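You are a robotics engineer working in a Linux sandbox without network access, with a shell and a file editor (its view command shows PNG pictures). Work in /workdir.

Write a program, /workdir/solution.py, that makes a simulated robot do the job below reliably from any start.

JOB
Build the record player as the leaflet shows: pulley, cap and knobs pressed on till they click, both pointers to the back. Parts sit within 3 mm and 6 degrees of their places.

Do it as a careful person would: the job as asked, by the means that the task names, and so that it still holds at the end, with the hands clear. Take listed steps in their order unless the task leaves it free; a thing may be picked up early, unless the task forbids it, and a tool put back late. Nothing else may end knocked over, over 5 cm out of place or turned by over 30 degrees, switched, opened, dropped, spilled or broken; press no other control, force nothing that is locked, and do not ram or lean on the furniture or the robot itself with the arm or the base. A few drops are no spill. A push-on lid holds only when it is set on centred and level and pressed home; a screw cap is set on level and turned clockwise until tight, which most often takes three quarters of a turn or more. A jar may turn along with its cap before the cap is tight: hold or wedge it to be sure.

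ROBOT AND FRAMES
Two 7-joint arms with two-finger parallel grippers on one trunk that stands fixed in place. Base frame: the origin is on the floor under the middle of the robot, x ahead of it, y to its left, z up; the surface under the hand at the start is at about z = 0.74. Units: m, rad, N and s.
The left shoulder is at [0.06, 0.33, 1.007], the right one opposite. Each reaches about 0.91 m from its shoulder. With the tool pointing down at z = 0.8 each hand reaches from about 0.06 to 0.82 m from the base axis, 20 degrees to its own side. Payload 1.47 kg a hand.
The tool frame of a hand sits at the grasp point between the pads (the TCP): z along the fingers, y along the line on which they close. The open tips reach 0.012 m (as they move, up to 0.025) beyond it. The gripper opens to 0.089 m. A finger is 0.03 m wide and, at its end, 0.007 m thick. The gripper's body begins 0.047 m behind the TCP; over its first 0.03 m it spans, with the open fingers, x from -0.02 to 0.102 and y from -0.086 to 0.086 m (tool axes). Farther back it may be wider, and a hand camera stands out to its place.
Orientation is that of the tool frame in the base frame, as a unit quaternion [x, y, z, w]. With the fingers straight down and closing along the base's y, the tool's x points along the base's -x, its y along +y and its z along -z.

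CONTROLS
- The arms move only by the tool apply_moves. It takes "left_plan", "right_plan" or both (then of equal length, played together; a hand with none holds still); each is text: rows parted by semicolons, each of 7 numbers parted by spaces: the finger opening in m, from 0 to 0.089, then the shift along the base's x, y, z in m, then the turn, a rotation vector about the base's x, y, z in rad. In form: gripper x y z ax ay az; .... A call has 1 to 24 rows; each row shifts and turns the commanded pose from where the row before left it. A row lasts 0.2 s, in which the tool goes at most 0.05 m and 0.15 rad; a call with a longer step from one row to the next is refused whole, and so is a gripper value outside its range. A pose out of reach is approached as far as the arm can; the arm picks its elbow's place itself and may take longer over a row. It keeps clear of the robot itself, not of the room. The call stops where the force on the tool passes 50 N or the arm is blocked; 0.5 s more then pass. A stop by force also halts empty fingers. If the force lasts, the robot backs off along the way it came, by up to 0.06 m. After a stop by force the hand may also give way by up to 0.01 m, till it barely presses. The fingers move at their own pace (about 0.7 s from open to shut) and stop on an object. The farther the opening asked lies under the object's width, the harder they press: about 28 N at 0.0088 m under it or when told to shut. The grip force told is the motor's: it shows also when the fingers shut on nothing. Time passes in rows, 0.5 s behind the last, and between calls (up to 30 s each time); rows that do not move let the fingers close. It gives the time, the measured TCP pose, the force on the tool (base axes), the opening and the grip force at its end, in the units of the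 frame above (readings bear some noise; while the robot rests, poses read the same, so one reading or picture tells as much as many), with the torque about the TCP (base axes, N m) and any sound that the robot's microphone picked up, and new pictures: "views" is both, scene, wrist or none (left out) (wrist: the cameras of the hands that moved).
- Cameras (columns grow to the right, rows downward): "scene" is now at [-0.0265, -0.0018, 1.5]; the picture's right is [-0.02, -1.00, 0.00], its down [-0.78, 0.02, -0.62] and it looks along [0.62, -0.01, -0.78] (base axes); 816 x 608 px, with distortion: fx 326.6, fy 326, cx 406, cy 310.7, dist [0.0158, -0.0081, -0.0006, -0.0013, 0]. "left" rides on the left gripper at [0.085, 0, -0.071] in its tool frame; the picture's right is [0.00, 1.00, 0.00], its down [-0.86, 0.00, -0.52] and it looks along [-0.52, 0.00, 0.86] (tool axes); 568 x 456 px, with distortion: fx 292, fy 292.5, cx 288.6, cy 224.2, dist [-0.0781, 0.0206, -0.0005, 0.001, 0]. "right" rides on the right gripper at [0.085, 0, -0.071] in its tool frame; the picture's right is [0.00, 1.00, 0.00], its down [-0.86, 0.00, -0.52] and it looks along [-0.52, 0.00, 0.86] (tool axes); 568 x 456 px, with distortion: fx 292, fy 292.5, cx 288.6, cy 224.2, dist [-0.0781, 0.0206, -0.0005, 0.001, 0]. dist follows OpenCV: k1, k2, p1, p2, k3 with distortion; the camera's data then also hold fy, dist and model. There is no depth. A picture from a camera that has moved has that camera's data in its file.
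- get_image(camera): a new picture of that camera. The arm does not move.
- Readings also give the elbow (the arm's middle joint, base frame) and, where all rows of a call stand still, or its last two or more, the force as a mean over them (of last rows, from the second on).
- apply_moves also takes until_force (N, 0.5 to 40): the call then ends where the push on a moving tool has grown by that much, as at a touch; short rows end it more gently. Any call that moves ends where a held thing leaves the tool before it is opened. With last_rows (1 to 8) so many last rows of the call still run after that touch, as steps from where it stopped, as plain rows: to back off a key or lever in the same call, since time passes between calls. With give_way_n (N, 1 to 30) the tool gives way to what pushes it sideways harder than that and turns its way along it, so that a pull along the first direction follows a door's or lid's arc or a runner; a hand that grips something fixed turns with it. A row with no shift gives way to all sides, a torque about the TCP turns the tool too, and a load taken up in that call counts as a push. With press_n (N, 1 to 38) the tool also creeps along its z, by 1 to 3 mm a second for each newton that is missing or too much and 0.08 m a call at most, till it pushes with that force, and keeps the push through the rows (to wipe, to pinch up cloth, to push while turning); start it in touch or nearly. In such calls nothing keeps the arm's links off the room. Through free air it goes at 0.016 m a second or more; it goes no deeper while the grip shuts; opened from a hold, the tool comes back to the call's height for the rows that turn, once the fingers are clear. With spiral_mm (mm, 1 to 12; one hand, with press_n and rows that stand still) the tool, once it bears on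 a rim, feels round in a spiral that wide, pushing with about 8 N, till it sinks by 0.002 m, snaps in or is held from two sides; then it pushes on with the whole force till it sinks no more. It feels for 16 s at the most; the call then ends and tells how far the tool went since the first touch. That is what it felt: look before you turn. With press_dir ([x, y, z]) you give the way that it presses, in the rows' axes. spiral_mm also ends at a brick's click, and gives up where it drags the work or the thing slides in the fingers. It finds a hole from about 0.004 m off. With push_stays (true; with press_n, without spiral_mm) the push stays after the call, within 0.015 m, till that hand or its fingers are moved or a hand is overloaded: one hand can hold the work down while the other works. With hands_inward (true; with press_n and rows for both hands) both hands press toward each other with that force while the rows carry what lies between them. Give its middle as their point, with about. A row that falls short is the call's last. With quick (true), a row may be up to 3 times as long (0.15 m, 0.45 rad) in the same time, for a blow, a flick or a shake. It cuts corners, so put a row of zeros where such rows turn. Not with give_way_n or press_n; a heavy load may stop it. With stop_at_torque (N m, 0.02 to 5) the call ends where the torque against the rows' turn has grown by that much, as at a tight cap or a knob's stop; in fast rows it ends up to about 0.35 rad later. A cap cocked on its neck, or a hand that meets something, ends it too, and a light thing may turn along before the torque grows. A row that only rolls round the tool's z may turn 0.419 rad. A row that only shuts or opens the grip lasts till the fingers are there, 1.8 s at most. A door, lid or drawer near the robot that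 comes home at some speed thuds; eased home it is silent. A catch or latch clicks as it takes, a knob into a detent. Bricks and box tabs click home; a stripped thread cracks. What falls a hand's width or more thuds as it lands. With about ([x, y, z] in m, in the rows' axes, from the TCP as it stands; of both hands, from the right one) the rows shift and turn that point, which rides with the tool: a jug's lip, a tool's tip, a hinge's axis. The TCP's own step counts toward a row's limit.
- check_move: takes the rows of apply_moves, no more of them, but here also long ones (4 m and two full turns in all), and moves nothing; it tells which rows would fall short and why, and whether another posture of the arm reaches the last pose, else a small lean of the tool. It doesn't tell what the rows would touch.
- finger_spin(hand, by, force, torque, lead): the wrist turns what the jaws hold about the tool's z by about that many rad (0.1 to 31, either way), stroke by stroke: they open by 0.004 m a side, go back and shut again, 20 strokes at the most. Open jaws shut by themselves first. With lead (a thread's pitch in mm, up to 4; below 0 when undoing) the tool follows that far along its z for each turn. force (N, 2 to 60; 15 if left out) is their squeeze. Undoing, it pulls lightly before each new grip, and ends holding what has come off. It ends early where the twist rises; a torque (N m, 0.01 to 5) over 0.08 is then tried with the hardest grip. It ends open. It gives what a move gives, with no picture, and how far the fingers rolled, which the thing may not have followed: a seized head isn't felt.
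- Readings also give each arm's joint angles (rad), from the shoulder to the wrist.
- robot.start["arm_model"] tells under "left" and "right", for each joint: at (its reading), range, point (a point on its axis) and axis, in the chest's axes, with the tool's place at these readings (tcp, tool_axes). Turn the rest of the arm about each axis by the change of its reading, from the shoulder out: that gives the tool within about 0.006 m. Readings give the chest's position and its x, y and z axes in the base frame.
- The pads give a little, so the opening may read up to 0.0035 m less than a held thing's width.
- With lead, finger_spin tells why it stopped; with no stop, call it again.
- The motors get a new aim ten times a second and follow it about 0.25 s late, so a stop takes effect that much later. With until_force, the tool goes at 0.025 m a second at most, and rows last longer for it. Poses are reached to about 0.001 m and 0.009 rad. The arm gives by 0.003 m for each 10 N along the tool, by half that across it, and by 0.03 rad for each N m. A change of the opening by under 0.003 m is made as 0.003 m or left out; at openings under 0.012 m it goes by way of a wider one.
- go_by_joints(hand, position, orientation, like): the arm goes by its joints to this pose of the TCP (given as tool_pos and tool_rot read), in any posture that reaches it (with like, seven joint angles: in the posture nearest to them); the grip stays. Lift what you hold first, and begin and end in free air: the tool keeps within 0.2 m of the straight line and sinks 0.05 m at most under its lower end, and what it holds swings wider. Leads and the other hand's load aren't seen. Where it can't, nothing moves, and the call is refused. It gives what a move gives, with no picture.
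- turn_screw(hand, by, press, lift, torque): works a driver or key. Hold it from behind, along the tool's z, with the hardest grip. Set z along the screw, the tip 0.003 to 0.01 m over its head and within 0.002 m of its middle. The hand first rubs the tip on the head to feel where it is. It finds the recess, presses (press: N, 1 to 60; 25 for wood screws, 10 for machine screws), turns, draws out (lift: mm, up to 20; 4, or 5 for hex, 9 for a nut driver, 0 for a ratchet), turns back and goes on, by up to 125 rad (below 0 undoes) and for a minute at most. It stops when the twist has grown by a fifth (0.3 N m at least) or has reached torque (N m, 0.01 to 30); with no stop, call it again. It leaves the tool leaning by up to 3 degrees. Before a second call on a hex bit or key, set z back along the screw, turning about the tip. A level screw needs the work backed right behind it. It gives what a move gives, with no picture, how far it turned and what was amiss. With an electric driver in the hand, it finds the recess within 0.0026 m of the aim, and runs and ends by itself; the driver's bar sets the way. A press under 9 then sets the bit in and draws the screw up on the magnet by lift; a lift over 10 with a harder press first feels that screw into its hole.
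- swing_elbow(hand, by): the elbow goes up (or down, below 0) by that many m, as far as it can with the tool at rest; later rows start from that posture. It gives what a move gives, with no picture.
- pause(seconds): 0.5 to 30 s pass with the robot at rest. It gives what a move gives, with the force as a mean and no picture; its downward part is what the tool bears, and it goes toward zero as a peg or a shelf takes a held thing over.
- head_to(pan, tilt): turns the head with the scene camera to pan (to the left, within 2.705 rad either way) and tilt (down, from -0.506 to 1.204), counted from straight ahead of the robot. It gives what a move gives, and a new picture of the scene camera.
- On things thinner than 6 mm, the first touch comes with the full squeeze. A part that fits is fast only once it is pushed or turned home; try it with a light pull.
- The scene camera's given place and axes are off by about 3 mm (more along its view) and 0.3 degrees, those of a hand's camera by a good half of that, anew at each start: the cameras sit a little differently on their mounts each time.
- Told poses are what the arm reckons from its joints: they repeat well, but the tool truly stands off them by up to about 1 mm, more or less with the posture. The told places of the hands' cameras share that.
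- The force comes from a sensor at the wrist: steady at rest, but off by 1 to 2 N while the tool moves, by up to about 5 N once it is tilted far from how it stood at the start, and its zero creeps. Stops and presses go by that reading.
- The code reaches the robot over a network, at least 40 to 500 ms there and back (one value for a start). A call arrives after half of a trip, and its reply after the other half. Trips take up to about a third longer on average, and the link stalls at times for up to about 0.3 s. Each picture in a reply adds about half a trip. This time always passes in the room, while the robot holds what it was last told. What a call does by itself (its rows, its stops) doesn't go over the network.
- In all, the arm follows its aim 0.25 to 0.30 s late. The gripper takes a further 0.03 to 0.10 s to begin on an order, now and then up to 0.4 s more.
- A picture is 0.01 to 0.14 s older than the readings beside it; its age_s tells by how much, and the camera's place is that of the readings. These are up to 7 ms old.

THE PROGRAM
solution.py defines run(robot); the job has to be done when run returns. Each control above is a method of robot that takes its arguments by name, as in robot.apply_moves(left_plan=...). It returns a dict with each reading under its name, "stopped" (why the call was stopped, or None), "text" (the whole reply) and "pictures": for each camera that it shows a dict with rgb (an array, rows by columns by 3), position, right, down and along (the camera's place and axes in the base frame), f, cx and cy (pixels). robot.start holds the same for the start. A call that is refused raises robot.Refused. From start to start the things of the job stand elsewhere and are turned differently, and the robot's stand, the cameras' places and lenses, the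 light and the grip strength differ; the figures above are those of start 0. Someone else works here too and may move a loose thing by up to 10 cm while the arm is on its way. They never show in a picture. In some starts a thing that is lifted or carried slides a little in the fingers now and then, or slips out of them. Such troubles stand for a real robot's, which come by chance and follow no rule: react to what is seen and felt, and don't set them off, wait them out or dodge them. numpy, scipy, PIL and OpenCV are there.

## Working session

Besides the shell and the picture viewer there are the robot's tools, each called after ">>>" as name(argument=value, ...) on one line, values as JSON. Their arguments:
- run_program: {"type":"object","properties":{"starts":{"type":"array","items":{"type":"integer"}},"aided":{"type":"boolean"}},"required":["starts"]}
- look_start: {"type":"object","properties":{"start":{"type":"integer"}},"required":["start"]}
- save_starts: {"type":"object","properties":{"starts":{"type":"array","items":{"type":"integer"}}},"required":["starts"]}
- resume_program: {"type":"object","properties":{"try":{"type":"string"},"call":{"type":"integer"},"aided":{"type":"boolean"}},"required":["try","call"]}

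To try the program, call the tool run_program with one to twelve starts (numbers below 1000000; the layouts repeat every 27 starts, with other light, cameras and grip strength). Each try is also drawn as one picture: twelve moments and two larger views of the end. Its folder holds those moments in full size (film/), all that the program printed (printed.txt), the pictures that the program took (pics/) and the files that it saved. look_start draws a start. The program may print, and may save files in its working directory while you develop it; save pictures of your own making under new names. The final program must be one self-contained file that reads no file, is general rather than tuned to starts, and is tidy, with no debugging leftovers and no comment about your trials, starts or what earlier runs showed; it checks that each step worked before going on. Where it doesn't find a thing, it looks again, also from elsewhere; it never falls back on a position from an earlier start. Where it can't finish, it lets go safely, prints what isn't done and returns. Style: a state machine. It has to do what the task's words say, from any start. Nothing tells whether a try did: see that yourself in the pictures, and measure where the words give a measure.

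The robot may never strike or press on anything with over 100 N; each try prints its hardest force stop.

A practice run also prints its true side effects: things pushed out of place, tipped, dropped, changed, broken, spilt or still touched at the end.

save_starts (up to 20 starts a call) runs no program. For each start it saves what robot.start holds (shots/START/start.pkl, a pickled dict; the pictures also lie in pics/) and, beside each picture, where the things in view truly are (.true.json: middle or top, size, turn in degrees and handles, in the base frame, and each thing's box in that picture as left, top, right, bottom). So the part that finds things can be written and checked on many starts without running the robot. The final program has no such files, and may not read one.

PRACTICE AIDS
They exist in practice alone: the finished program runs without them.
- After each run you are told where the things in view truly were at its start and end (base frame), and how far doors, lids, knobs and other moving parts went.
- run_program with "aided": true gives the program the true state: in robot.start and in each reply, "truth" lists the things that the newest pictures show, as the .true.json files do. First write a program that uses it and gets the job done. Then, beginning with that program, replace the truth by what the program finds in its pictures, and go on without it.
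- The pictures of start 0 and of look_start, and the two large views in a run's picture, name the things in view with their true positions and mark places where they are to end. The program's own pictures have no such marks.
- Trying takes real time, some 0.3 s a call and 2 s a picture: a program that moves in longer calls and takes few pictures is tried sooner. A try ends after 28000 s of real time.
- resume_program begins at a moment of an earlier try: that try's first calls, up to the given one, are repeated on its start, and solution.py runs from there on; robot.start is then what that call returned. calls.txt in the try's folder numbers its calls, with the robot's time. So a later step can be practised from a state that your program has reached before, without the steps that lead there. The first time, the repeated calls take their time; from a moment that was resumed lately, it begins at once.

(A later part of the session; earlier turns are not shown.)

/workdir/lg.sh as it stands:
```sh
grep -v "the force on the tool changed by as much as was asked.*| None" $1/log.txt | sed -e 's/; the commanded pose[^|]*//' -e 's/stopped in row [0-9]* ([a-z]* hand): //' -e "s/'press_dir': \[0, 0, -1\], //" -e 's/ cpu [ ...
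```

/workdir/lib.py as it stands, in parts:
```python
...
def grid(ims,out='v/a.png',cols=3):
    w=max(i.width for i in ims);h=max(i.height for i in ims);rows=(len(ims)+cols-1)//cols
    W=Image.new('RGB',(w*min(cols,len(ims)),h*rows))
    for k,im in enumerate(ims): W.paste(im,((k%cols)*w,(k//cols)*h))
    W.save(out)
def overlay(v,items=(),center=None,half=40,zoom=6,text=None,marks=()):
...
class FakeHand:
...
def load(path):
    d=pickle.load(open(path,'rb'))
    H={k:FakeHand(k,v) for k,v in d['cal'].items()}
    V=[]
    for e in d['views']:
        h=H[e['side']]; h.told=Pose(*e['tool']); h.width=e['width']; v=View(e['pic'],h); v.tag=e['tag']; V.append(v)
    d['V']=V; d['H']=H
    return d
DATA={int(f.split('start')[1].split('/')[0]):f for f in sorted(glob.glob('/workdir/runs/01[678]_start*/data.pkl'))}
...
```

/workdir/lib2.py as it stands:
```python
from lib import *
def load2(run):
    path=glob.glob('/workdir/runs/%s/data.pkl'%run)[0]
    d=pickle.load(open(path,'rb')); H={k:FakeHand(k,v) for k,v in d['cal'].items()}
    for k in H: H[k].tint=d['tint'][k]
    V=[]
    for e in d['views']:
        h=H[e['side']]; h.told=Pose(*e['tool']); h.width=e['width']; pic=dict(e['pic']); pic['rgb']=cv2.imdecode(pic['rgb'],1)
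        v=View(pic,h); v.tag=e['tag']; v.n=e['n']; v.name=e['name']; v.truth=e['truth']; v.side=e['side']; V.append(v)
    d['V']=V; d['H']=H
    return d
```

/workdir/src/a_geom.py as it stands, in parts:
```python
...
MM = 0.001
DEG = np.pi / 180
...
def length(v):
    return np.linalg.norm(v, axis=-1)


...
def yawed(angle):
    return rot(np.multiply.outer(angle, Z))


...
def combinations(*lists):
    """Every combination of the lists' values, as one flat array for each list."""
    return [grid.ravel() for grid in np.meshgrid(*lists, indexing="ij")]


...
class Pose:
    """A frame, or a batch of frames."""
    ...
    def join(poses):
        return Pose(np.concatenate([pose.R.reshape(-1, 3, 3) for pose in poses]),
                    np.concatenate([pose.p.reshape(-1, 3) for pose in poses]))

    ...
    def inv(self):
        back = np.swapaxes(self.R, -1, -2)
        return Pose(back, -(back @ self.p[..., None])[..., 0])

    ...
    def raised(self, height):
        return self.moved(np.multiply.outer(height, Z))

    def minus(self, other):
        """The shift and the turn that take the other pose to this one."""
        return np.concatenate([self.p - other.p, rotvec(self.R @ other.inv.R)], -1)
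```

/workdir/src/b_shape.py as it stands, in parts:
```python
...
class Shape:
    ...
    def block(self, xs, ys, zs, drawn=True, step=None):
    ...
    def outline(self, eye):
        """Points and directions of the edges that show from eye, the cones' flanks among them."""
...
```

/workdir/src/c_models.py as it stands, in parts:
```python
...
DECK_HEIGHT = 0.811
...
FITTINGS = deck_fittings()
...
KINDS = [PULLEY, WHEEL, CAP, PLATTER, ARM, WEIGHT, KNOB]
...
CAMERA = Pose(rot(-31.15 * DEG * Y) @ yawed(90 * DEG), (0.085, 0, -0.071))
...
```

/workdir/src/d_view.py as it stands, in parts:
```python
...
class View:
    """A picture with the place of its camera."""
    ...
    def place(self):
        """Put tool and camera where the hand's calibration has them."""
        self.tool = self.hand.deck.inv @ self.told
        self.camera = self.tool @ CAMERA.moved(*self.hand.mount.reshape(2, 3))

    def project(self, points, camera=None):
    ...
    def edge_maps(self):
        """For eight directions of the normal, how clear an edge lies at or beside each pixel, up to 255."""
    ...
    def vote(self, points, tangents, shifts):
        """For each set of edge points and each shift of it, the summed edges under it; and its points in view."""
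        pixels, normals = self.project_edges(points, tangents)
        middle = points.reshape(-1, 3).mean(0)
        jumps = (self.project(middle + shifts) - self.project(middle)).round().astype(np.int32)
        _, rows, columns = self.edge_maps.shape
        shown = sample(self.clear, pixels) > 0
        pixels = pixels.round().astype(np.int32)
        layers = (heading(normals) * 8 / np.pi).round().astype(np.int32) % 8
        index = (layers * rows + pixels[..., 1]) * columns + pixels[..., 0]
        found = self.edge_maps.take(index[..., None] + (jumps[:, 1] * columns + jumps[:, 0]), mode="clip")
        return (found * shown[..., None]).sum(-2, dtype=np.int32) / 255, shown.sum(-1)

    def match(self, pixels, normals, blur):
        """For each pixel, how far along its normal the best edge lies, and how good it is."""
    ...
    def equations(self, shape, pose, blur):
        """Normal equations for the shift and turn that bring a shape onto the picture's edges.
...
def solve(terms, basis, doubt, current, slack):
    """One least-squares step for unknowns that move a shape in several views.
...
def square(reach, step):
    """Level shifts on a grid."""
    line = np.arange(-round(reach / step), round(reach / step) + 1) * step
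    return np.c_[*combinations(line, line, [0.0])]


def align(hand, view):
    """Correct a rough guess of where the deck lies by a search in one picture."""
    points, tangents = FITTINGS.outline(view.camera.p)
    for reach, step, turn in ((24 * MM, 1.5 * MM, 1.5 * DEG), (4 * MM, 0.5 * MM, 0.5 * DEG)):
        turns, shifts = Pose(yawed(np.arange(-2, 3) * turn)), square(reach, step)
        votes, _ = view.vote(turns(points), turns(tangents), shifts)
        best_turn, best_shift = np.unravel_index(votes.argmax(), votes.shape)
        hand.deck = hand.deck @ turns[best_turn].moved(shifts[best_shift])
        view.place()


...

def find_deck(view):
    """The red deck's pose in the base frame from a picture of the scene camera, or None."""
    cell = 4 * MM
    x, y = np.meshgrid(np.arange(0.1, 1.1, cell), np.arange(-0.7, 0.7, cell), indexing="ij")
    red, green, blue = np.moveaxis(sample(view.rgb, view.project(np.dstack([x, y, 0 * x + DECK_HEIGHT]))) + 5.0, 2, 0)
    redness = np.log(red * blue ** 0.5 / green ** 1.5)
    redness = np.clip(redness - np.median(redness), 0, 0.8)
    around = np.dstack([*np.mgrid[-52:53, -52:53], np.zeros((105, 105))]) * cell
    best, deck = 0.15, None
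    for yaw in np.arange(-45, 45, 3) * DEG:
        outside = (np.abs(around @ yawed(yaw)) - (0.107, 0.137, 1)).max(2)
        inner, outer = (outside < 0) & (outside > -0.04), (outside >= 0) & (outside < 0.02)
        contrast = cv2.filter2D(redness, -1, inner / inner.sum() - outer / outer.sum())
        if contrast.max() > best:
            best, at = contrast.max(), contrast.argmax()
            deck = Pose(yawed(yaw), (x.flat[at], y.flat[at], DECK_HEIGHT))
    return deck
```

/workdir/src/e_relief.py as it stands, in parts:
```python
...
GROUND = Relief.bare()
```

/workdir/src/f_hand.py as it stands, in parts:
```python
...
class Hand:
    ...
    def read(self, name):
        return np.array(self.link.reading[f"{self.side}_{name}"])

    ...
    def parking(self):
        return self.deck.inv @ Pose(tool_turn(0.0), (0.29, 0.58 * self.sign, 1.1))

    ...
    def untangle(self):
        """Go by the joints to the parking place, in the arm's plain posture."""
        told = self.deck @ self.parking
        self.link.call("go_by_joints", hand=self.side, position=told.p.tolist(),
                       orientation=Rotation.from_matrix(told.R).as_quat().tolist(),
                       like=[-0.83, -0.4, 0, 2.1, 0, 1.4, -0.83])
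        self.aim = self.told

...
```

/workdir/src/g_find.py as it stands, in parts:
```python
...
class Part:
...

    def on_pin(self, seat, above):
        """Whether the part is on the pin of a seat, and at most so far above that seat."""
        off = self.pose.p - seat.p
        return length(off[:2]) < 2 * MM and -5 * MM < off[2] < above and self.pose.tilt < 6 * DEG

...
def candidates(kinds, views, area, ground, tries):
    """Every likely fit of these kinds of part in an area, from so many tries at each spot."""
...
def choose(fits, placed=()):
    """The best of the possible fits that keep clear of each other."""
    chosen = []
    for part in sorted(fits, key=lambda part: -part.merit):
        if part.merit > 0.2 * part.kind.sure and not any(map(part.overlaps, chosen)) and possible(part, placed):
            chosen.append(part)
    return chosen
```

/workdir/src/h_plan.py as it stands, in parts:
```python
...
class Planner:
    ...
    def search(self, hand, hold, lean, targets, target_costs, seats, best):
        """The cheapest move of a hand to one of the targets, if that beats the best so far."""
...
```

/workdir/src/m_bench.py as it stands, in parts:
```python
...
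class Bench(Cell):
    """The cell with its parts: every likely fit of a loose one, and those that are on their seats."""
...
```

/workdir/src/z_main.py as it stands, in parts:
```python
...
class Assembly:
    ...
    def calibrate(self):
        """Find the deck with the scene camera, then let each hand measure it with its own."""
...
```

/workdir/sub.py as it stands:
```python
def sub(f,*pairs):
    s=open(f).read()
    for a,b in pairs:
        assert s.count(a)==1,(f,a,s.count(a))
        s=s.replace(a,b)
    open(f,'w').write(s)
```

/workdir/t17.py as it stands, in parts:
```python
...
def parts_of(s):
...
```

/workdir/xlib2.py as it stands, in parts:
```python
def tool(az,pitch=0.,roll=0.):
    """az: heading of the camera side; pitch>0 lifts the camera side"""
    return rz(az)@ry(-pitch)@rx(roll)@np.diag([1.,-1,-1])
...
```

```bash
cd /workdir; for s in 141 142 144; do echo == $s; bash lg.sh runs/022_start$s 190 | grep -v "check:" | grep -v RECOVER | grep -B4 -A2 "CARRY.*TROUBLE" | grep -v "      #"; done
```

```text
== 141
#183 t327 LOCATE platter -> PLAN at (39.6,326.4,-60.0) tilt 0.0 yaw 89.3 merit 811 share 0.77 true-off (0.1,-0.2,-0.1) tilt 0 yaw 66.0
#189 t335 PLAN platter -> PICK left SEAT w38 take (15.1,5.0,-0.0) put (-14.9,5.0,-0.0) at (5.0,35.0,8.0) lean 0 cost 1.5 grasp (-0.7,0.0,8.0)
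#191 t335 PICK platter -> CARRY width 37.7 hover share 0.76 shift (-0.2,-0.2,0.0)
#197 t349 CARRY platter TROUBLE carrying it failed: the held thing left the tool
#202 t356 LOCATE platter -> PLAN at (33.7,268.4,-60.0) tilt 0.0 yaw -78.5 merit 900 share 0.79 true-off (0.1,-0.2,-0.1) tilt 0 yaw 61.0
#208 t362 PLAN platter -> PICK left SEAT w38 take (7.4,-0.0,0.0) put (-12.6,-0.0,0.0) at (5.0,35.0,8.0) lean 0 cost 0.9 grasp (0.0,0.0,6.7)
--
#274 t471 LOCATE counterweight -> PLAN at (-41.9,-307.3,-60.0) tilt 0.0 yaw -87.2 merit 56 share 0.66 true-off (-0.3,-0.4,-0.3) tilt 0 yaw -11.0
#282 t485 PLAN counterweight -> PICK right SEAT w22 take (80.7,30.0,0.0) put (30.7,30.0,0.0) at (95.0,-100.0,33.0) lean 0 cost 6.6 grasp (-12.0,-0.0,-3.1)
#284 t485 PICK counterweight -> CARRY width 22.1 hover share 0.74 shift (-0.2,0.3,-0.0)
#290 t496 CARRY counterweight TROUBLE carrying it failed: the held thing left the tool
#295 t503 LOCATE counterweight -> PLAN at (-11.5,-316.3,-49.3) tilt 90.0 yaw -41.4 merit 43 share 0.58 true-off (-0.1,-1.3,-0.4) tilt 90 yaw 48.0
#301 t510 PLAN counterweight -> PICK right stage w22 take (-41.6,65.0,-0.0) put (18.4,-9.0,0.0) at (-153.1,-199.4,-57.5) lean 16 cost 17.5 grasp (-6.6,0.0,-1.1)
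--
#347 t590 LOCATE speed knob -> PLAN at (-178.8,299.9,-60.0) tilt 0.0 yaw 52.9 merit 93 share 0.71 true-off (0.5,-0.1,-0.2) tilt 0 yaw -38.0
#357 t607 PLAN speed knob -> PICK left SEAT w22 take (31.2,0.0,0.0) put (-21.7,-0.0,0.0) at (-86.0,116.0,3.0) lean 0 cost 0.4 grasp (-0.0,0.0,-6.4)
#361 t614 PICK speed knob -> CARRY width 22.1 hover share 0.66 shift (0.2,0.1,0.1)
#367 t624 CARRY speed knob TROUBLE carrying it failed: the held thing left the tool
#372 t631 LOCATE speed knob -> PLAN at (-219.3,131.1,-71.0) tilt 0.0 yaw -107.2 merit 89 share 0.69 true-off (0.3,-0.3,-0.2) tilt 0 yaw 164.0
#382 t647 PLAN speed knob -> PICK left SEAT w22 take (3.5,-5.0,-0.0) put (110.7,-5.0,-0.0) at (-86.0,116.0,3.0) lean 0 cost 1.9 grasp (3.5,0.0,-5.4)
== 142
#158 t274 LOCATE idler wheel -> PLAN at (29.7,-322.1,-60.0) tilt 0.0 yaw -94.7 merit 186 share 0.85 true-off (-0.6,-0.7,-1.3) tilt 0 yaw 8.0 cpu 5
#166 t286 PLAN idler wheel -> PICK left SEAT w42 take (-54.4,0.0,-0.0) put (-14.4,-0.0,-0.0) at (-24.0,84.7,6.0) lean 0 cost 2.8 grasp (-0.0,0.0,-2.2)
#170 t296 PICK idler wheel -> CARRY width 42.8 hover share 0.89 shift (-1.0,-0.8,0.1)
#177 t310 CARRY idler wheel TROUBLE carrying it failed: the held thing left the tool
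#182 t319 LOCATE idler wheel -> LOCATE  cpu 15
#197 t336 LOCATE idler wheel -> PLAN at (13.1,-177.3,-60.0) tilt 0.0 yaw -56.5 merit 174 share 0.81 true-off (0.5,0.7,-0.7) tilt 180 yaw 21.0
--
#226 t399 LOCATE cap -> PLAN at (92.1,-199.7,-60.0) tilt 0.0 yaw -145.9 merit 43 share 0.64 true-off (0.6,0.2,0.5) tilt 0 yaw 122.0
#232 t410 PLAN cap -> PICK right SEAT w14 take (47.4,0.0,0.0) put (57.4,0.0,0.0) at (-24.0,84.7,15.2) lean 0 cost 4.5 grasp (10.0,-0.0,-1.9)
#236 t420 PICK cap -> CARRY width 13.6 hover share 0.71 shift (0.4,0.3,-0.0)
#242 t432 CARRY cap TROUBLE carrying it failed: the held thing left the tool
#247 t440 LOCATE cap -> LOCATE  cpu 11
== 144
#143 t266 LOCATE idler wheel -> PLAN at (127.0,-441.8,-71.0) tilt 0.0 yaw -157.6 merit 200 share 0.90 true-off (0.9,-0.9,-0.7) tilt 0 yaw -163.0 cpu 5
#151 t281 PLAN idler wheel -> PICK right SEAT w42 take (-11.1,20.0,0.0) put (38.9,20.0,0.0) at (-24.0,84.7,6.0) lean 0 cost 10.0 grasp (-12.3,-0.0,-1.4)
#153 t281 PICK idler wheel -> CARRY width 42.9 hover share 0.86 shift (0.9,-0.7,0.1)
#160 t300 CARRY idler wheel TROUBLE carrying it failed: the held thing left the tool
#165 t309 LOCATE idler wheel -> PLAN at (49.5,-169.8,-60.0) tilt 0.0 yaw 49.5 merit 147 share 0.81 true-off (0.5,-0.8,-0.7) tilt 0 yaw -132.0 cpu 8
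#171 t316 PLAN idler wheel -> PICK right SEAT w42 take (89.6,20.0,-0.0) put (39.6,20.0,-0.0) at (-24.0,84.7,6.0) lean 0 cost 11.9 grasp (-12.3,-0.0,-1.4)
```

```bash
cd /workdir; bash lg.sh runs/022_start140 190 | grep -v "check:" | sed -n '/idler wheel/,/platter/p' | head -22; cat > t21.py <<'E'
from lib2 import *
d=load2('022_start140'); last=None
for v in d['V']:
    for t in v.truth:
        if t['name']=='pickup arm' and t['centre']!=last: print(v.n,v.tag,v.name,t); last=t['centre']
E
python3 t21.py
```

```text
#122 t207 LOCATE idler wheel -> LOCATE  cpu 21
#139 t232 LOCATE idler wheel -> PLAN at (13.7,-263.8,-60.0) tilt 0.0 yaw -67.7 merit 83 share 0.55 true-off (-0.1,-0.2,-3.0) tilt 0 yaw -63.0
#145 t254 PLAN idler wheel -> PICK right SEAT w42 take (4.0,10.0,0.0) put (34.0,10.0,0.0) at (-24.0,84.7,6.0) lean 0 cost 9.5 grasp (-11.9,-0.0,-1.7)
#147 t254 PICK idler wheel -> CARRY width 43.2 hover share 0.48 shift (0.9,0.8,0.1)
#153 t268 CARRY idler wheel -> SEAT width 43.2 true-off (-0.5,-1.2,-3.1) tilt 0 yaw -32.0
#156 t273 SEAT idler wheel -> CHECK end (-0.6,0.4,0.5)
#159 t278 CHECK idler wheel -> LOCATE at (-23.8,84.6,7.3) tilt 1.9 yaw -0.0 merit 183 share 0.87 true-off (-0.6,-0.8,-4.3) tilt 0 yaw -32.0
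#165 t282 LOCATE cap -> PLAN at (-175.7,-222.8,-60.0) tilt 0.0 yaw 110.5 merit 47 share 0.67 true-off (-1.0,-0.4,-1.8) tilt 0 yaw -66.0
#171 t289 PLAN cap -> PICK right SEAT w14 take (-69.8,15.0,-0.0) put (30.2,15.0,-0.0) at (-24.0,84.7,15.2) lean 0 cost 10.4 grasp (-11.8,0.0,-2.2)
#173 t289 PICK cap -> CARRY width 14.1 hover share 0.67 shift (-0.1,-0.2,-0.0)
#179 t303 CARRY cap -> SEAT width 14.1 true-off (0.2,-0.3,-1.2) tilt 2 yaw 34.0
      #184 {'press_n': 10, 'spiral_mm': 4} | it sank and bears again, or is held from two sides| None
#182 t308 SEAT cap -> CHECK end (-0.6,0.0,-0.7)
#187 t318 CHECK cap -> PRESS at (-24.9,84.9,16.4) tilt 5.7 yaw -0.1 merit 34 share 0.57 true-off (-0.1,-1.4,-2.2) tilt 0 yaw 31.0
      #199 {'press_n': 25, 'press_dir': [0, 0, -1]} | None | snap
#193 t323 PRESS cap -> CHECK 
#200 t338 CHECK cap -> LOCATE at (-24.0,84.7,15.2) tilt 0.0 yaw 0.0 merit 22 share 0.00 true-off (-0.5,-0.3,1.2) tilt 0 yaw 31.0
#200 t338 LOCATE platter -> PLAN at (-17.6,337.8,-60.0) tilt 0.0 yaw 139.6 merit 823 share 0.75 true-off (0.2,-0.4,0.3) tilt 0 yaw -152.0
8 calibrate None {'name': 'pickup arm', 'centre': [0.76, -0.285, 0.764], 'size': [0.031, 0.2, 0.025], 'yaw': -86.0, 'tilt': 1, 'foot_top_z': [0.75, 0.778]}
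156 carry idler wheel {'name': 'pickup arm', 'centre': [0.698, -0.091, 0.823], 'size': [0.031, 0.2, 0.025], 'yaw': -9.0, 'tilt': 179, 'foot_top_z': [0.809, 0.837]}
```

View /workdir/runs/022_start140/film.png

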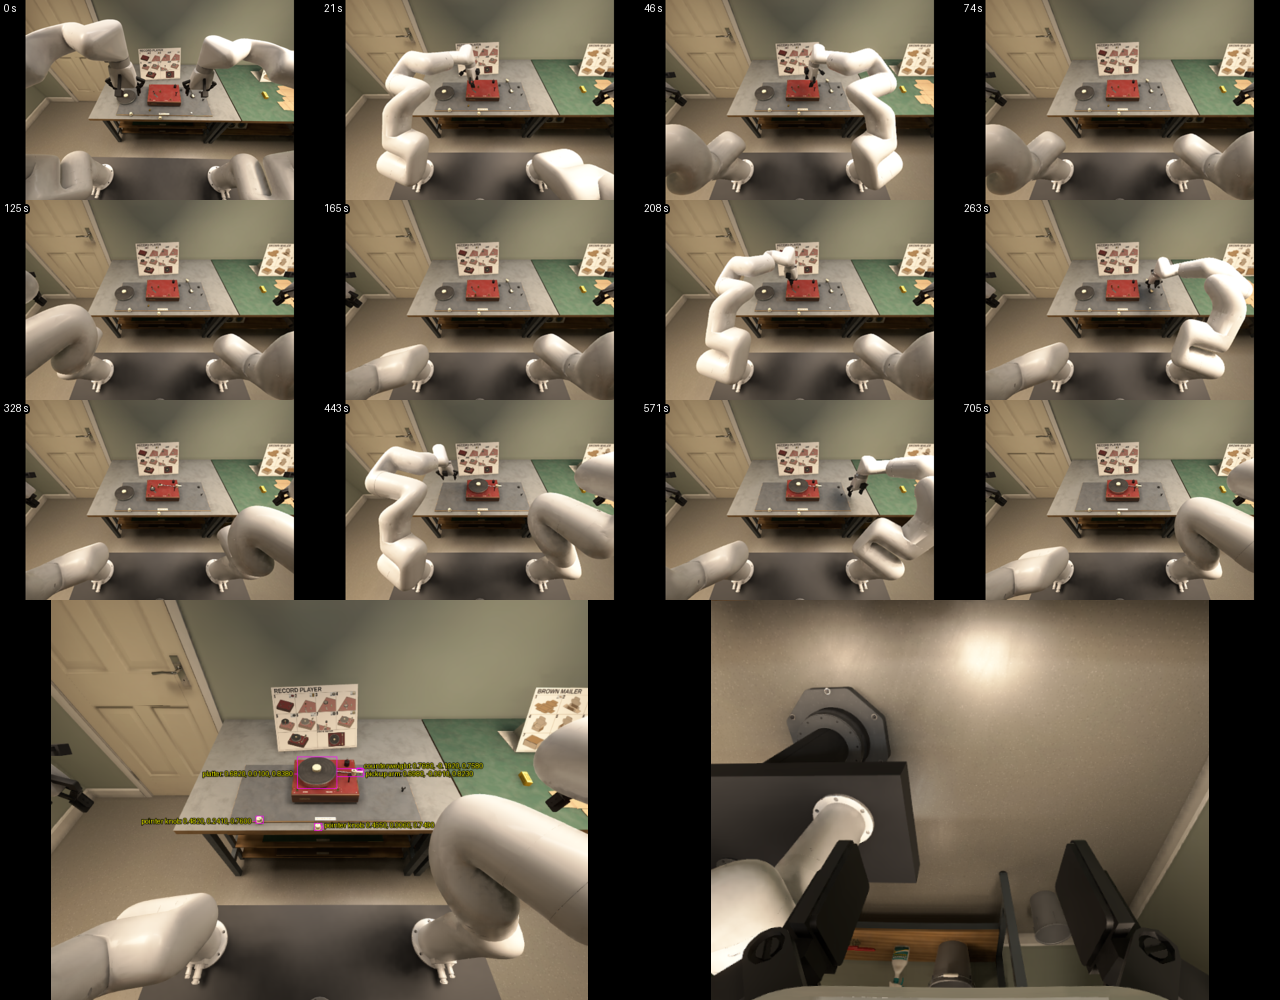

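```bash
cd /workdir; cat > t21.py <<'E'
from lib2 import *
d=load2('022_start142'); ims=[]
for v in d['V']:
    if v.name=='idler wheel' and v.tag in('locate','check'):
        for t in v.truth:
            if t['name']=='idler wheel':
                c=v.hand.deck.inv(np.array(t['centre']))
                if length(c-v.camera.p)<0.2: ims.append(overlay(v,(),c,55,3.5,'%d tilt %s'%(v.n,t['tilt'])))
d=load2('022_start141')
for v in d['V']:
    if v.name=='counterweight' and v.tag in('locate','check'):
        for t in v.truth:
            if t['name']=='counterweight':
                c=v.hand.deck.inv(np.array(t['centre']))
                if length(c-v.camera.p)<0.2 and len(ims)<12: ims.append(overlay(v,(),c,35,5.5,'%d tilt %s'%(v.n,t['tilt'])))
grid(ims,cols=4)
E
python3 t21.py; awk -F'[# ]' '$2>=344 && $2<=352' runs/022_start138/joints.txt | cut -c1-150;  awk -F'[# ]' '$2>=414 && $2<=419' runs/022_start138/joints.txt | cut -c1-150
```

```text
#345 pick right (-37.5,-235.1,-7.3) (14.1,-0.2,0.0) q [2.54, -0.98, -2.05, 1.63, -0.94, 1.15, 0.5] elbow [0.2982, -0.4381, 1.15]
#346 pick right (-36.8,-235.6,-31.7) (14.0,-0.2,0.0) q [2.55, -1.02, -2.08, 1.63, -0.98, 1.11, 0.51] elbow [0.3041, -0.4381, 1.139]
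#347 pick right (-36.8,-235.5,-31.7) (14.0,-0.7,0.1) q [2.56, -1.02, -2.08, 1.62, -0.97, 1.12, 0.51] elbow [0.305, -0.4369, 1.1378]
#348 carry right (-36.7,-236.0,3.0) (14.0,-0.7,0.1) q [2.53, -0.97, -2.03, 1.61, -0.93, 1.18, 0.49] elbow [0.297, -0.4369, 1.1522]
#349 carry right (-97.6,-139.7,60.7) (71.4,-32.1,0.2) q [3.06, -1.35, -1.58, 1.11, -1.49, 2.21, -0.24] elbow [0.3489, -0.2989, 1.0721]
#350 recover right (-97.7,-139.3,60.7) (71.6,-32.1,0.1) q [3.06, -1.35, -1.58, 1.12, -1.49, 2.21, -0.24] elbow [0.3489, -0.2989, 1.0721]
#351 recover right (-97.7,-141.2,69.2) (71.5,-31.9,-0.0) q [3.06, -1.36, -1.53, 1.11, -1.52, 2.24, -0.25] elbow [0.349, -0.301, 1.071]
#352 recover right (-37.5,-235.2,2.9) (14.0,-0.6,0.2) q [2.44, -1.61, -1.4, 1.58, -1.6, 1.75, 0.64] elbow [0.3178, -0.4789, 1.004]
#414 pick right (-53.6,-55.6,28.5) (-91.6,0.1,0.2) q [2.89, -1.2, -1.82, 1.34, -1.15, 1.43, 2.62] elbow [0.3411, -0.3488, 1.102]
#415 pick right (-53.6,-55.7,28.5) (-91.6,0.1,0.4) q [2.89, -1.2, -1.82, 1.34, -1.15, 1.43, 2.62] elbow [0.3411, -0.3488, 1.102]
#416 carry right (-53.3,-55.6,63.5) (-91.6,0.1,0.2) q [2.9, -1.15, -1.79, 1.31, -1.11, 1.48, 2.6] elbow [0.3371, -0.3448, 1.1161]
#417 carry right (-63.9,-46.7,57.6) (-81.3,13.1,0.4) q [3.06, -1.31, -1.62, 1.18, -1.45, 1.81, 2.5] elbow [0.3471, -0.301, 1.0809]
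#418 recover right (-63.8,-46.9,58.6) (-81.3,13.1,0.5) q [3.05, -1.3, -1.61, 1.18, -1.45, 1.81, 2.5] elbow [0.3473, -0.302, 1.082]
#419 recover right (-63.3,-47.5,66.8) (-81.3,13.0,0.3) q [3.06, -1.29, -1.61, 1.17, -1.44, 1.82, 2.5] elbow [0.3461, -0.301, 1.0861]
```

View /workdir/v/a.png

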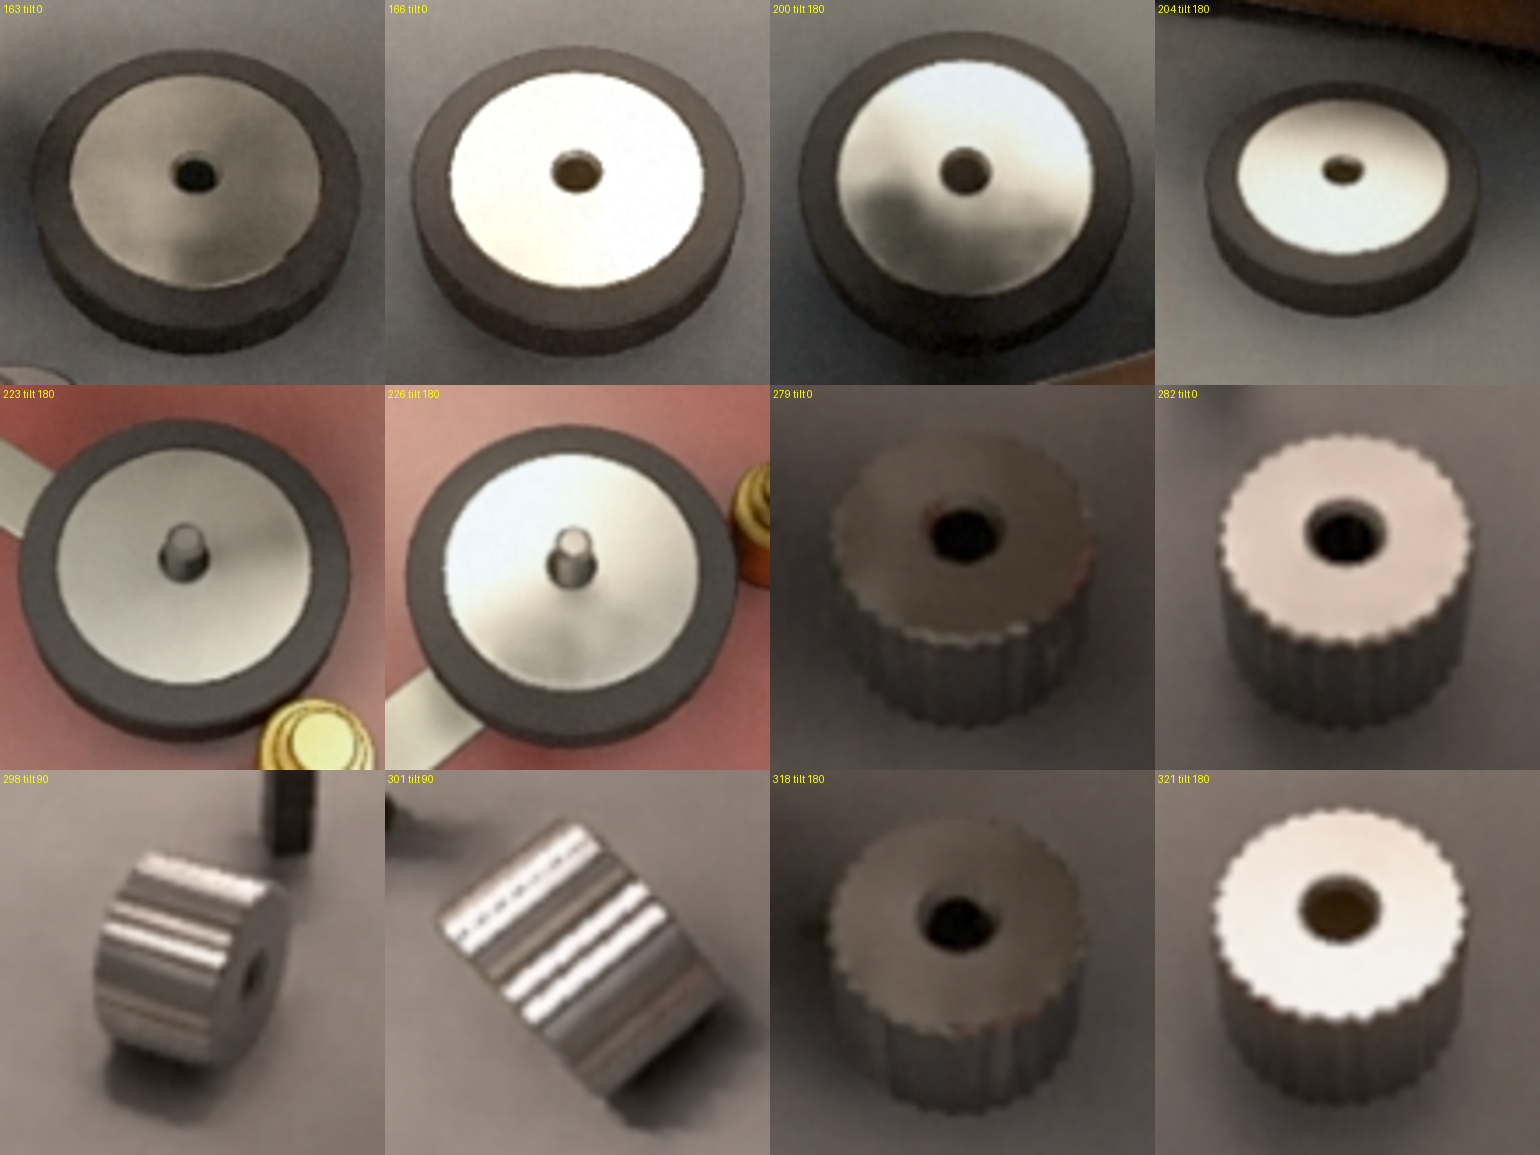

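```bash
cd /workdir; ls runs/022_start136/pics | tr '\n' ' '; cat runs/022_start136/pics/069_*.json | head -c 700; free -m; cat > t22.py <<'E'
from lib2 import *
import resource,faulthandler; faulthandler.enable()
R='runs/022_start136/pics/'; H={k:FakeHand(k,(np.eye(3),np.array([0.627,0.125,0.811]),np.zeros(6))) for k in('left','right')}; V=[]
for f in sorted(glob.glob(R+'*.png')):
    side=f.split('_')[-1][:-4]; n=int(f.split('/')[-1][:3])
    if side=='scene' or n==0: continue
    j=json.load(open(f[:-4]+'.json')); j['rgb']=np.array(Image.open(f).convert('RGB'))
    cam=Pose(np.array([j['right'],j['down'],j['along']]).T,j['position']); h=H[side]; h.told=cam@CAMERA.inv; h.width=0.089; h.tint=0.1
    v=View(j,h); v.side=side; v.n=n; V.append(v)
print([(v.side[0],v.n) for v in V])
for k in H:
    W=[v for v in V if v.side==k][:4]; print(k,calibrate(H[k],W,(5,4,3,2,2,1.5,1,1)),H[k].deck.p,H[k].mount)
S=V[8:]
for v in S: v.place()
t0=time.time(); F=candidates(set(KINDS),S,Bench.EVERYWHERE,GROUND,3); print(len(F),time.time()-t0,resource.getrusage(0).ru_maxrss/1e3)
print([(p.kind.name,round(p.merit)) for p in choose(F)])
E
timeout 500 python3 t22.py
```

```text
000_left.json 000_left.png 000_right.json 000_right.png 000_scene.json 000_scene.png 007_scene.json 007_scene.png 010_left.json 010_left.png 014_left.json 014_left.png 019_left.json 019_left.png 024_left.json 024_left.png 030_right.json 030_right.png 034_right.json 034_right.png 039_right.json 039_right.png 043_right.json 043_right.png 046_right.json 046_right.png 050_right.json 050_right.png 053_right.json 053_right.png 061_right.json 061_right.png 064_right.json 064_right.png 070_left.json 070_left.png 074_left.json 074_left.png 077_left.json 077_left.png 080_left.json 080_left.png 084_left.json 084_left.png                total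        used        free      shared  buff/cache   available
Mem:            3984         358        3229          13         623        3625
Swap:              0           0           0
[('l', 10), ('l', 14), ('l', 19), ('l', 24), ('r', 30), ('r', 34), ('r', 39), ('r', 43), ('r', 46), ('r', 50), ('r', 53), ('r', 61), ('r', 64), ('l', 70), ('l', 74), ('l', 77), ('l', 80), ('l', 84)]
left 0.6597406973989794 [0.6252 0.124  0.8102] [0.0018 0.0008 0.0023 0.0019 0.0023 0.0043]
right 0.6754891759325191 [0.6276 0.1256 0.8108] [-0.0009  0.      0.0003 -0.001  -0.0019  0.0064]
334 38.31467628479004 699.104
[('platter', 900), ('pickup arm', 181), ('idler wheel', 112), ('knob', 91), ('counterweight', 76), ('knob', 72), ('cap', 41), ('pulley', 17), ('pulley', 13), ('cap', 8), ('counterweight', 7), ('counterweight', 4)]cat: 'runs/022_start136/pics/069_*.json': No such file or directory
```

```bash
cd /workdir; python3 - <<'E'
from sub import sub
s=open('src/d_view.py').read()
a=s.index('def align('); b=s.index('def find_deck(')
s=s[:a]+'''def align(view, reach, turns):
    """The pose of the deck's fittings that suits one picture best, by a coarse and a fine search."""
    pose, (points, tangents) = Pose(), FITTINGS.outline(view.camera.p)
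    for scale in (1, 0.3):
        yaw, farther = combinations(np.multiply(turns, scale), np.arange(-3, 4) * 3 * MM * scale)
        poses = pose @ Pose(yawed(yaw), np.outer(farther, view.camera.axis))
        shifts = square(reach * scale, reach * scale / 16)
        votes, shown = view.vote(poses(points), Pose(poses.R)(tangents), shifts)
        best, shift = np.unravel_index((votes / (shown[:, None] + 1)).argmax(), votes.shape)
        pose = poses[best].moved(shifts[shift])
    return pose


def calibrate(hand, views):
    """Find where the deck lies for this hand and how its camera is mounted; gives each view's match."""
    if len(views) == 1:
        rough = align(views[0], 24 * MM, np.arange(-2, 3) * 1.5 * DEG)
        hand.deck = hand.deck @ rough.raised(-rough.p[2])
        views[0].place()
    doubt = np.r_[8 * MM, 8 * MM, 0.7 * MM, 3 * DEG, np.repeat([2.5 * MM, 0.25 * DEG], 3)]
    start, slack = hand.deck, np.array([align(view, 12 * MM, [0.0]).p for view in views])
    for blur in (2, 2, 2, 1.5, 1, 1):
        terms, basis = [], []
        for view, shift in zip(views, slack):
            terms.append(view.equations(FITTINGS, Pose(p=shift), blur))
            axes = view.tool.R
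            by_mount = np.block([[axes, np.cross(view.camera.p, axes.T).T], [0 * axes, axes]])
            basis.append(np.hstack([np.eye(6)[:, [0, 1, 2, 5]], -by_mount]))
        moved = hand.deck.minus(start)
        step = solve(terms, basis, doubt, np.r_[moved[:2], hand.deck.p[2] - DECK_HEIGHT, moved[5], hand.mount], slack)
        hand.deck, hand.mount = hand.deck @ Pose(yawed(step[3]), step[:3]), hand.mount + step[4:]
        for view in views:
            view.place()
    return [term[2] / max(term[3], 1) * (length(shift) < 2 * MM) for term, shift in zip(terms, slack)]


'''+s[b:]
open('src/d_view.py','w').write(s)
sub('src/d_view.py',
('''        found = self.edge_maps.take(index[..., None] + (jumps[:, 1] * columns + jumps[:, 0]), mode="clip")
        return (found * shown[..., None]).sum(-2, dtype=np.int32) / 255, shown.sum(-1)''',
'''        jumps = jumps[:, 1] * columns + jumps[:, 0]
        votes = [self.edge_maps.take(row[mask, None] + jumps, mode="clip").sum(0, dtype=np.int32)
                 for row, mask in zip(index, shown)]
        return np.array(votes) / 255, shown.sum(-1)'''),
("jumps = (self.project(middle + shifts) - self.project(middle)).round().astype(np.int32)","jumps = (self.project(middle + shifts) - self.project(middle)).round().astype(int)"))
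E
cat > t23.py <<'E'
from lib2 import *
cv2.setNumThreads(1); rng=np.random.default_rng(0)
for f in sorted(glob.glob('runs/%s*/data.pkl'%sys.argv[1]))[int(sys.argv[2])::2]:
    d=load2(f.split('/')[1]); out=[]
    for k,h in d['H'].items():
        V=[v for v in d['V'] if v.tag=='calibrate' and v.side==k]; D0=Pose(np.eye(3),np.r_[np.round((h.deck.p[:2]-(0.027,0.025))/0.05)*0.05+(0.027,0.025),0.811])
        for j in range(len(V)//4):
          W=V[4*j:4*j+4]
          for rep in range(2):
            h.deck=D0@Pose(yawed(rng.normal()*1.2*DEG),np.r_[rng.normal(size=2)*0.007,0]); h.mount=np.zeros(6); t0=time.time()
            for v in W: v.place()
            calibrate(h,W[:1])
            for v in W: v.place()
            sh=calibrate(h,W)
            out.append('%s %s yaw %.2f mount %s sh %s %.1fs'%(k[0],((h.deck.p-D0.p)*1e3).round(1),h.deck.yaw/DEG,(h.mount[:3]*1e3).round(1),np.round(sh,2),time.time()-t0))
    print(f.split('/')[1][9:],'\n    '.join(out),flush=True)
E
(OMP_NUM_THREADS=1 python3 t23.py 022 0 > v/p0.txt 2>&1 &  OMP_NUM_THREADS=1 python3 t23.py 022 1 > v/p1.txt 2>&1; wait); cat v/p0.txt v/p1.txt
```

```text
135 l [-0.5  0.  -0. ] yaw -0.10 mount [-0.4  0.3  0. ] sh [0.73 0.79 0.77 0.66] 1.1s
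    l [-0.5  0.  -0. ] yaw -0.10 mount [-0.4  0.3  0. ] sh [0.73 0.79 0.77 0.66] 0.9s
    r [ 0.2 -0.   0.2] yaw -0.12 mount [-0.   0.4  2.1] sh [0.66 0.57 0.68 0.57] 1.3s
    r [ 0.2 -0.   0.2] yaw -0.12 mount [-0.   0.4  2.1] sh [0.66 0.57 0.68 0.57] 0.8s
138 l [ 0.1  0.2 -0.1] yaw 0.01 mount [-0.8  2.1 -3.1] sh [0.74 0.73 0.79 0.68] 1.1s
    l [ 0.1  0.2 -0.1] yaw 0.01 mount [-0.8  2.1 -3.1] sh [0.75 0.73 0.79 0.68] 1.0s
    r [ 0.8  0.1 -0.4] yaw -0.31 mount [-2.6  1.4  3.7] sh [0.73 0.69 0.73 0.66] 1.2s
    r [ 0.8  0.1 -0.4] yaw -0.31 mount [-2.6  1.4  3.7] sh [0.73 0.69 0.73 0.66] 1.0s
140 l [ 0.5  0.6 -0.1] yaw 0.02 mount [ 0.9 -0.9 -0. ] sh [0.76 0.74 0.8  0.67] 1.3s
    l [ 0.5  0.6 -0.1] yaw 0.03 mount [ 0.8 -0.9 -0. ] sh [0.76 0.74 0.8  0.67] 0.8s
    r [0.2 1.2 1.4] yaw -0.36 mount [0.6 1.1 1.1] sh [0.75 0.66 0.73 0.65] 1.3s
    r [0.2 1.2 1.4] yaw -0.37 mount [0.6 1.1 1.1] sh [0.75 0.66 0.73 0.65] 0.8s
142 l [-0.4 -0.4 -0.2] yaw -0.06 mount [0.6 1.5 1.4] sh [0.74 0.76 0.78 0.68] 1.2s
    l [-0.4 -0.4 -0.2] yaw -0.06 mount [0.6 1.5 1.4] sh [0.74 0.76 0.78 0.68] 0.9s
    r [0.4 0.  0.2] yaw -0.28 mount [0.7 1.4 1. ] sh [0.75 0.66 0.72 0.66] 1.2s
    r [0.4 0.  0.2] yaw -0.28 mount [0.7 1.4 1. ] sh [0.75 0.66 0.72 0.66] 1.0s
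144 l [-0.2  0.   0.4] yaw -0.16 mount [ 0.5 -1.1  0.4] sh [0.63 0.63 0.69 0.58] 1.2s
    l [-0.2  0.   0.4] yaw -0.16 mount [ 0.5 -1.1  0.3] sh [0.63 0.63 0.69 0.58] 0.8s
    l [-0.9  0.3  0.2] yaw -0.23 mount [ 0.5 -0.7 -1. ] sh [0.63 0.6  0.66 0.55] 1.2s
    l [-0.9  0.3  0.2] yaw -0.22 mount [ 0.5 -0.7 -1. ] sh [0.63 0.61 0.66 0.55] 1.0s
    r [-0.2  0.6 -0.4] yaw -0.08 mount [ 2.9  1.2 -4.7] sh [0.76 0.71 0.73 0.71] 1.3s
    r [-0.1  0.6 -0.4] yaw -0.08 mount [ 2.9  1.2 -4.7] sh [0.76 0.71 0.73 0.71] 0.8s
    r [-0.2  0.6 -0.2] yaw 0.03 mount [ 2.7  1.1 -4.9] sh [0.76 0.7  0.75 0.69] 1.1s
    r [-0.2  0.6 -0.2] yaw 0.04 mount [ 2.7  1.1 -4.9] sh [0.75 0.7  0.75 0.69] 1.0s
146 l [ 0.5  0.1 -0. ] yaw 0.07 mount [-1.   0.4  0.3] sh [0.74 0.73 0.79 0.67] 1.4s
    l [ 0.5  0.1 -0. ] yaw 0.06 mount [-1.   0.4  0.3] sh [0.74 0.73 0.79 0.67] 1.0s
    r [0.4 0.2 0.6] yaw -0.09 mount [ 0.2 -1.3  1.2] sh [0.7  0.55 0.72 0.52] 1.4s
    r [0.4 0.2 0.6] yaw -0.10 mount [ 0.2 -1.3  1.2] sh [0.7  0.55 0.72 0.52] 1.1s
137 l [ 0.1 -0.   0.1] yaw 0.04 mount [-0.5 -1.2  3. ] sh [0.7  0.67 0.74 0.59] 1.3s
    l [ 0.1 -0.   0.1] yaw 0.04 mount [-0.5 -1.2  3. ] sh [0.7  0.67 0.74 0.59] 0.9s
    r [ 0.3 -0.2 -0.6] yaw -0.23 mount [0.7 0.1 0. ] sh [0.71 0.59 0.67 0.58] 1.0s
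    r [ 0.3 -0.2 -0.6] yaw -0.23 mount [0.7 0.1 0. ] sh [0.71 0.59 0.67 0.58] 0.7s
139 l [0.2 0.1 0.6] yaw 0.00 mount [-0.8 -0.8  2.9] sh [0.69 0.73 0.78 0.65] 1.1s
    l [0.2 0.1 0.6] yaw 0.01 mount [-0.8 -0.8  2.9] sh [0.69 0.73 0.78 0.65] 0.7s
    r [0.1 0.1 0.1] yaw 0.17 mount [-0.1  0.9 -1.7] sh [0.74 0.64 0.71 0.65] 0.9s
    r [0.1 0.2 0.1] yaw 0.18 mount [-0.1  0.9 -1.7] sh [0.74 0.64 0.71 0.65] 0.7s
141 l [-0.1 -0.1  0.1] yaw -0.09 mount [ 1.1 -2.4 -1.9] sh [0.71 0.75 0.77 0.63] 1.0s
    l [-0.1 -0.1  0.1] yaw -0.09 mount [ 1.1 -2.4 -1.9] sh [0.71 0.75 0.77 0.63] 0.7s
    r [ 0.3  0.5 -0.2] yaw -0.19 mount [ 0.4  0.  -0.7] sh [0.73 0.57 0.71 0.61] 1.0s
    r [ 0.3  0.5 -0.2] yaw -0.18 mount [ 0.4  0.  -0.7] sh [0.73 0.57 0.71 0.61] 0.8s
143 l [ 0.4 -0.1  0.3] yaw -0.26 mount [-1.4 -0.3  2.3] sh [0.73 0.77 0.77 0.66] 1.0s
    l [ 0.4 -0.1  0.3] yaw -0.26 mount [-1.4 -0.3  2.3] sh [0.73 0.77 0.77 0.66] 0.7s
    r [ 0.3  0.1 -0.3] yaw -0.24 mount [ 0.  -0.6  0.2] sh [0.76 0.65 0.73 0.65] 0.9s
    r [ 0.3  0.1 -0.3] yaw -0.25 mount [ 0.  -0.6  0.2] sh [0.76 0.65 0.73 0.65] 1.0s
145 l [-0.1 -0.   0.1] yaw 0.11 mount [ 1.  -0.4 -2.2] sh [0.66 0.72 0.73 0.55] 1.3s
    l [-0.1 -0.   0.1] yaw 0.11 mount [ 1.  -0.4 -2.2] sh [0.66 0.72 0.73 0.55] 0.9s
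    r [-0.3 -0.1  0. ] yaw 0.02 mount [ 1.6 -0.1  0.2] sh [0.68 0.57 0.68 0.57] 1.3s
    r [-0.3 -0.1  0. ] yaw 0.03 mount [ 1.6 -0.1  0.2] sh [0.69 0.57 0.68 0.57] 1.0s
```

```bash
cd /workdir; python3 - <<'E'
from sub import sub
sub('src/f_hand.py',("(0.29, 0.58 * self.sign, 1.1)","(0.42, 0.66 * self.sign, 1.1)"),
("like=[-0.83, -0.4, 0, 2.1, 0, 1.4, -0.83]","like=[-0.74, 0.25, 0, 1.6, 0, 1.3, -0.74]"))
sub('src/g_find.py',
('''    def on_pin(self''','''    def covers(self, other):
        """Whether this part lies on or over another."""
        below = self.pose(self.kind.skin) - np.arange(3, 30, 3)[:, None, None] * MM * Z
        return other.distance(below.reshape(-1, 3)).min() < -0.7 * MM

    def distance(self, points):
        return self.kind.shape.distance(self.pose.inv(points))

    def on_pin(self'''))
E
cat > t24.py <<'E'
from t17 import *
for s in DATA:
    P,cal=parts_of(s)
    for a in P:
        for b in P:
            if a is not b:
                d=b.distance(a.pose(a.kind.skin)).min()
                if a.covers(b) or (d<0.006 and id(a)<id(b)): print(s%27,a.kind.name,'covers' if a.covers(b) else 'near',b.kind.name,round(d*1e3,1))
E
python3 t24.py
```

```text
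5 pickup arm covers idler wheel 0.6
25 pickup arm near idler wheel 3.9
```

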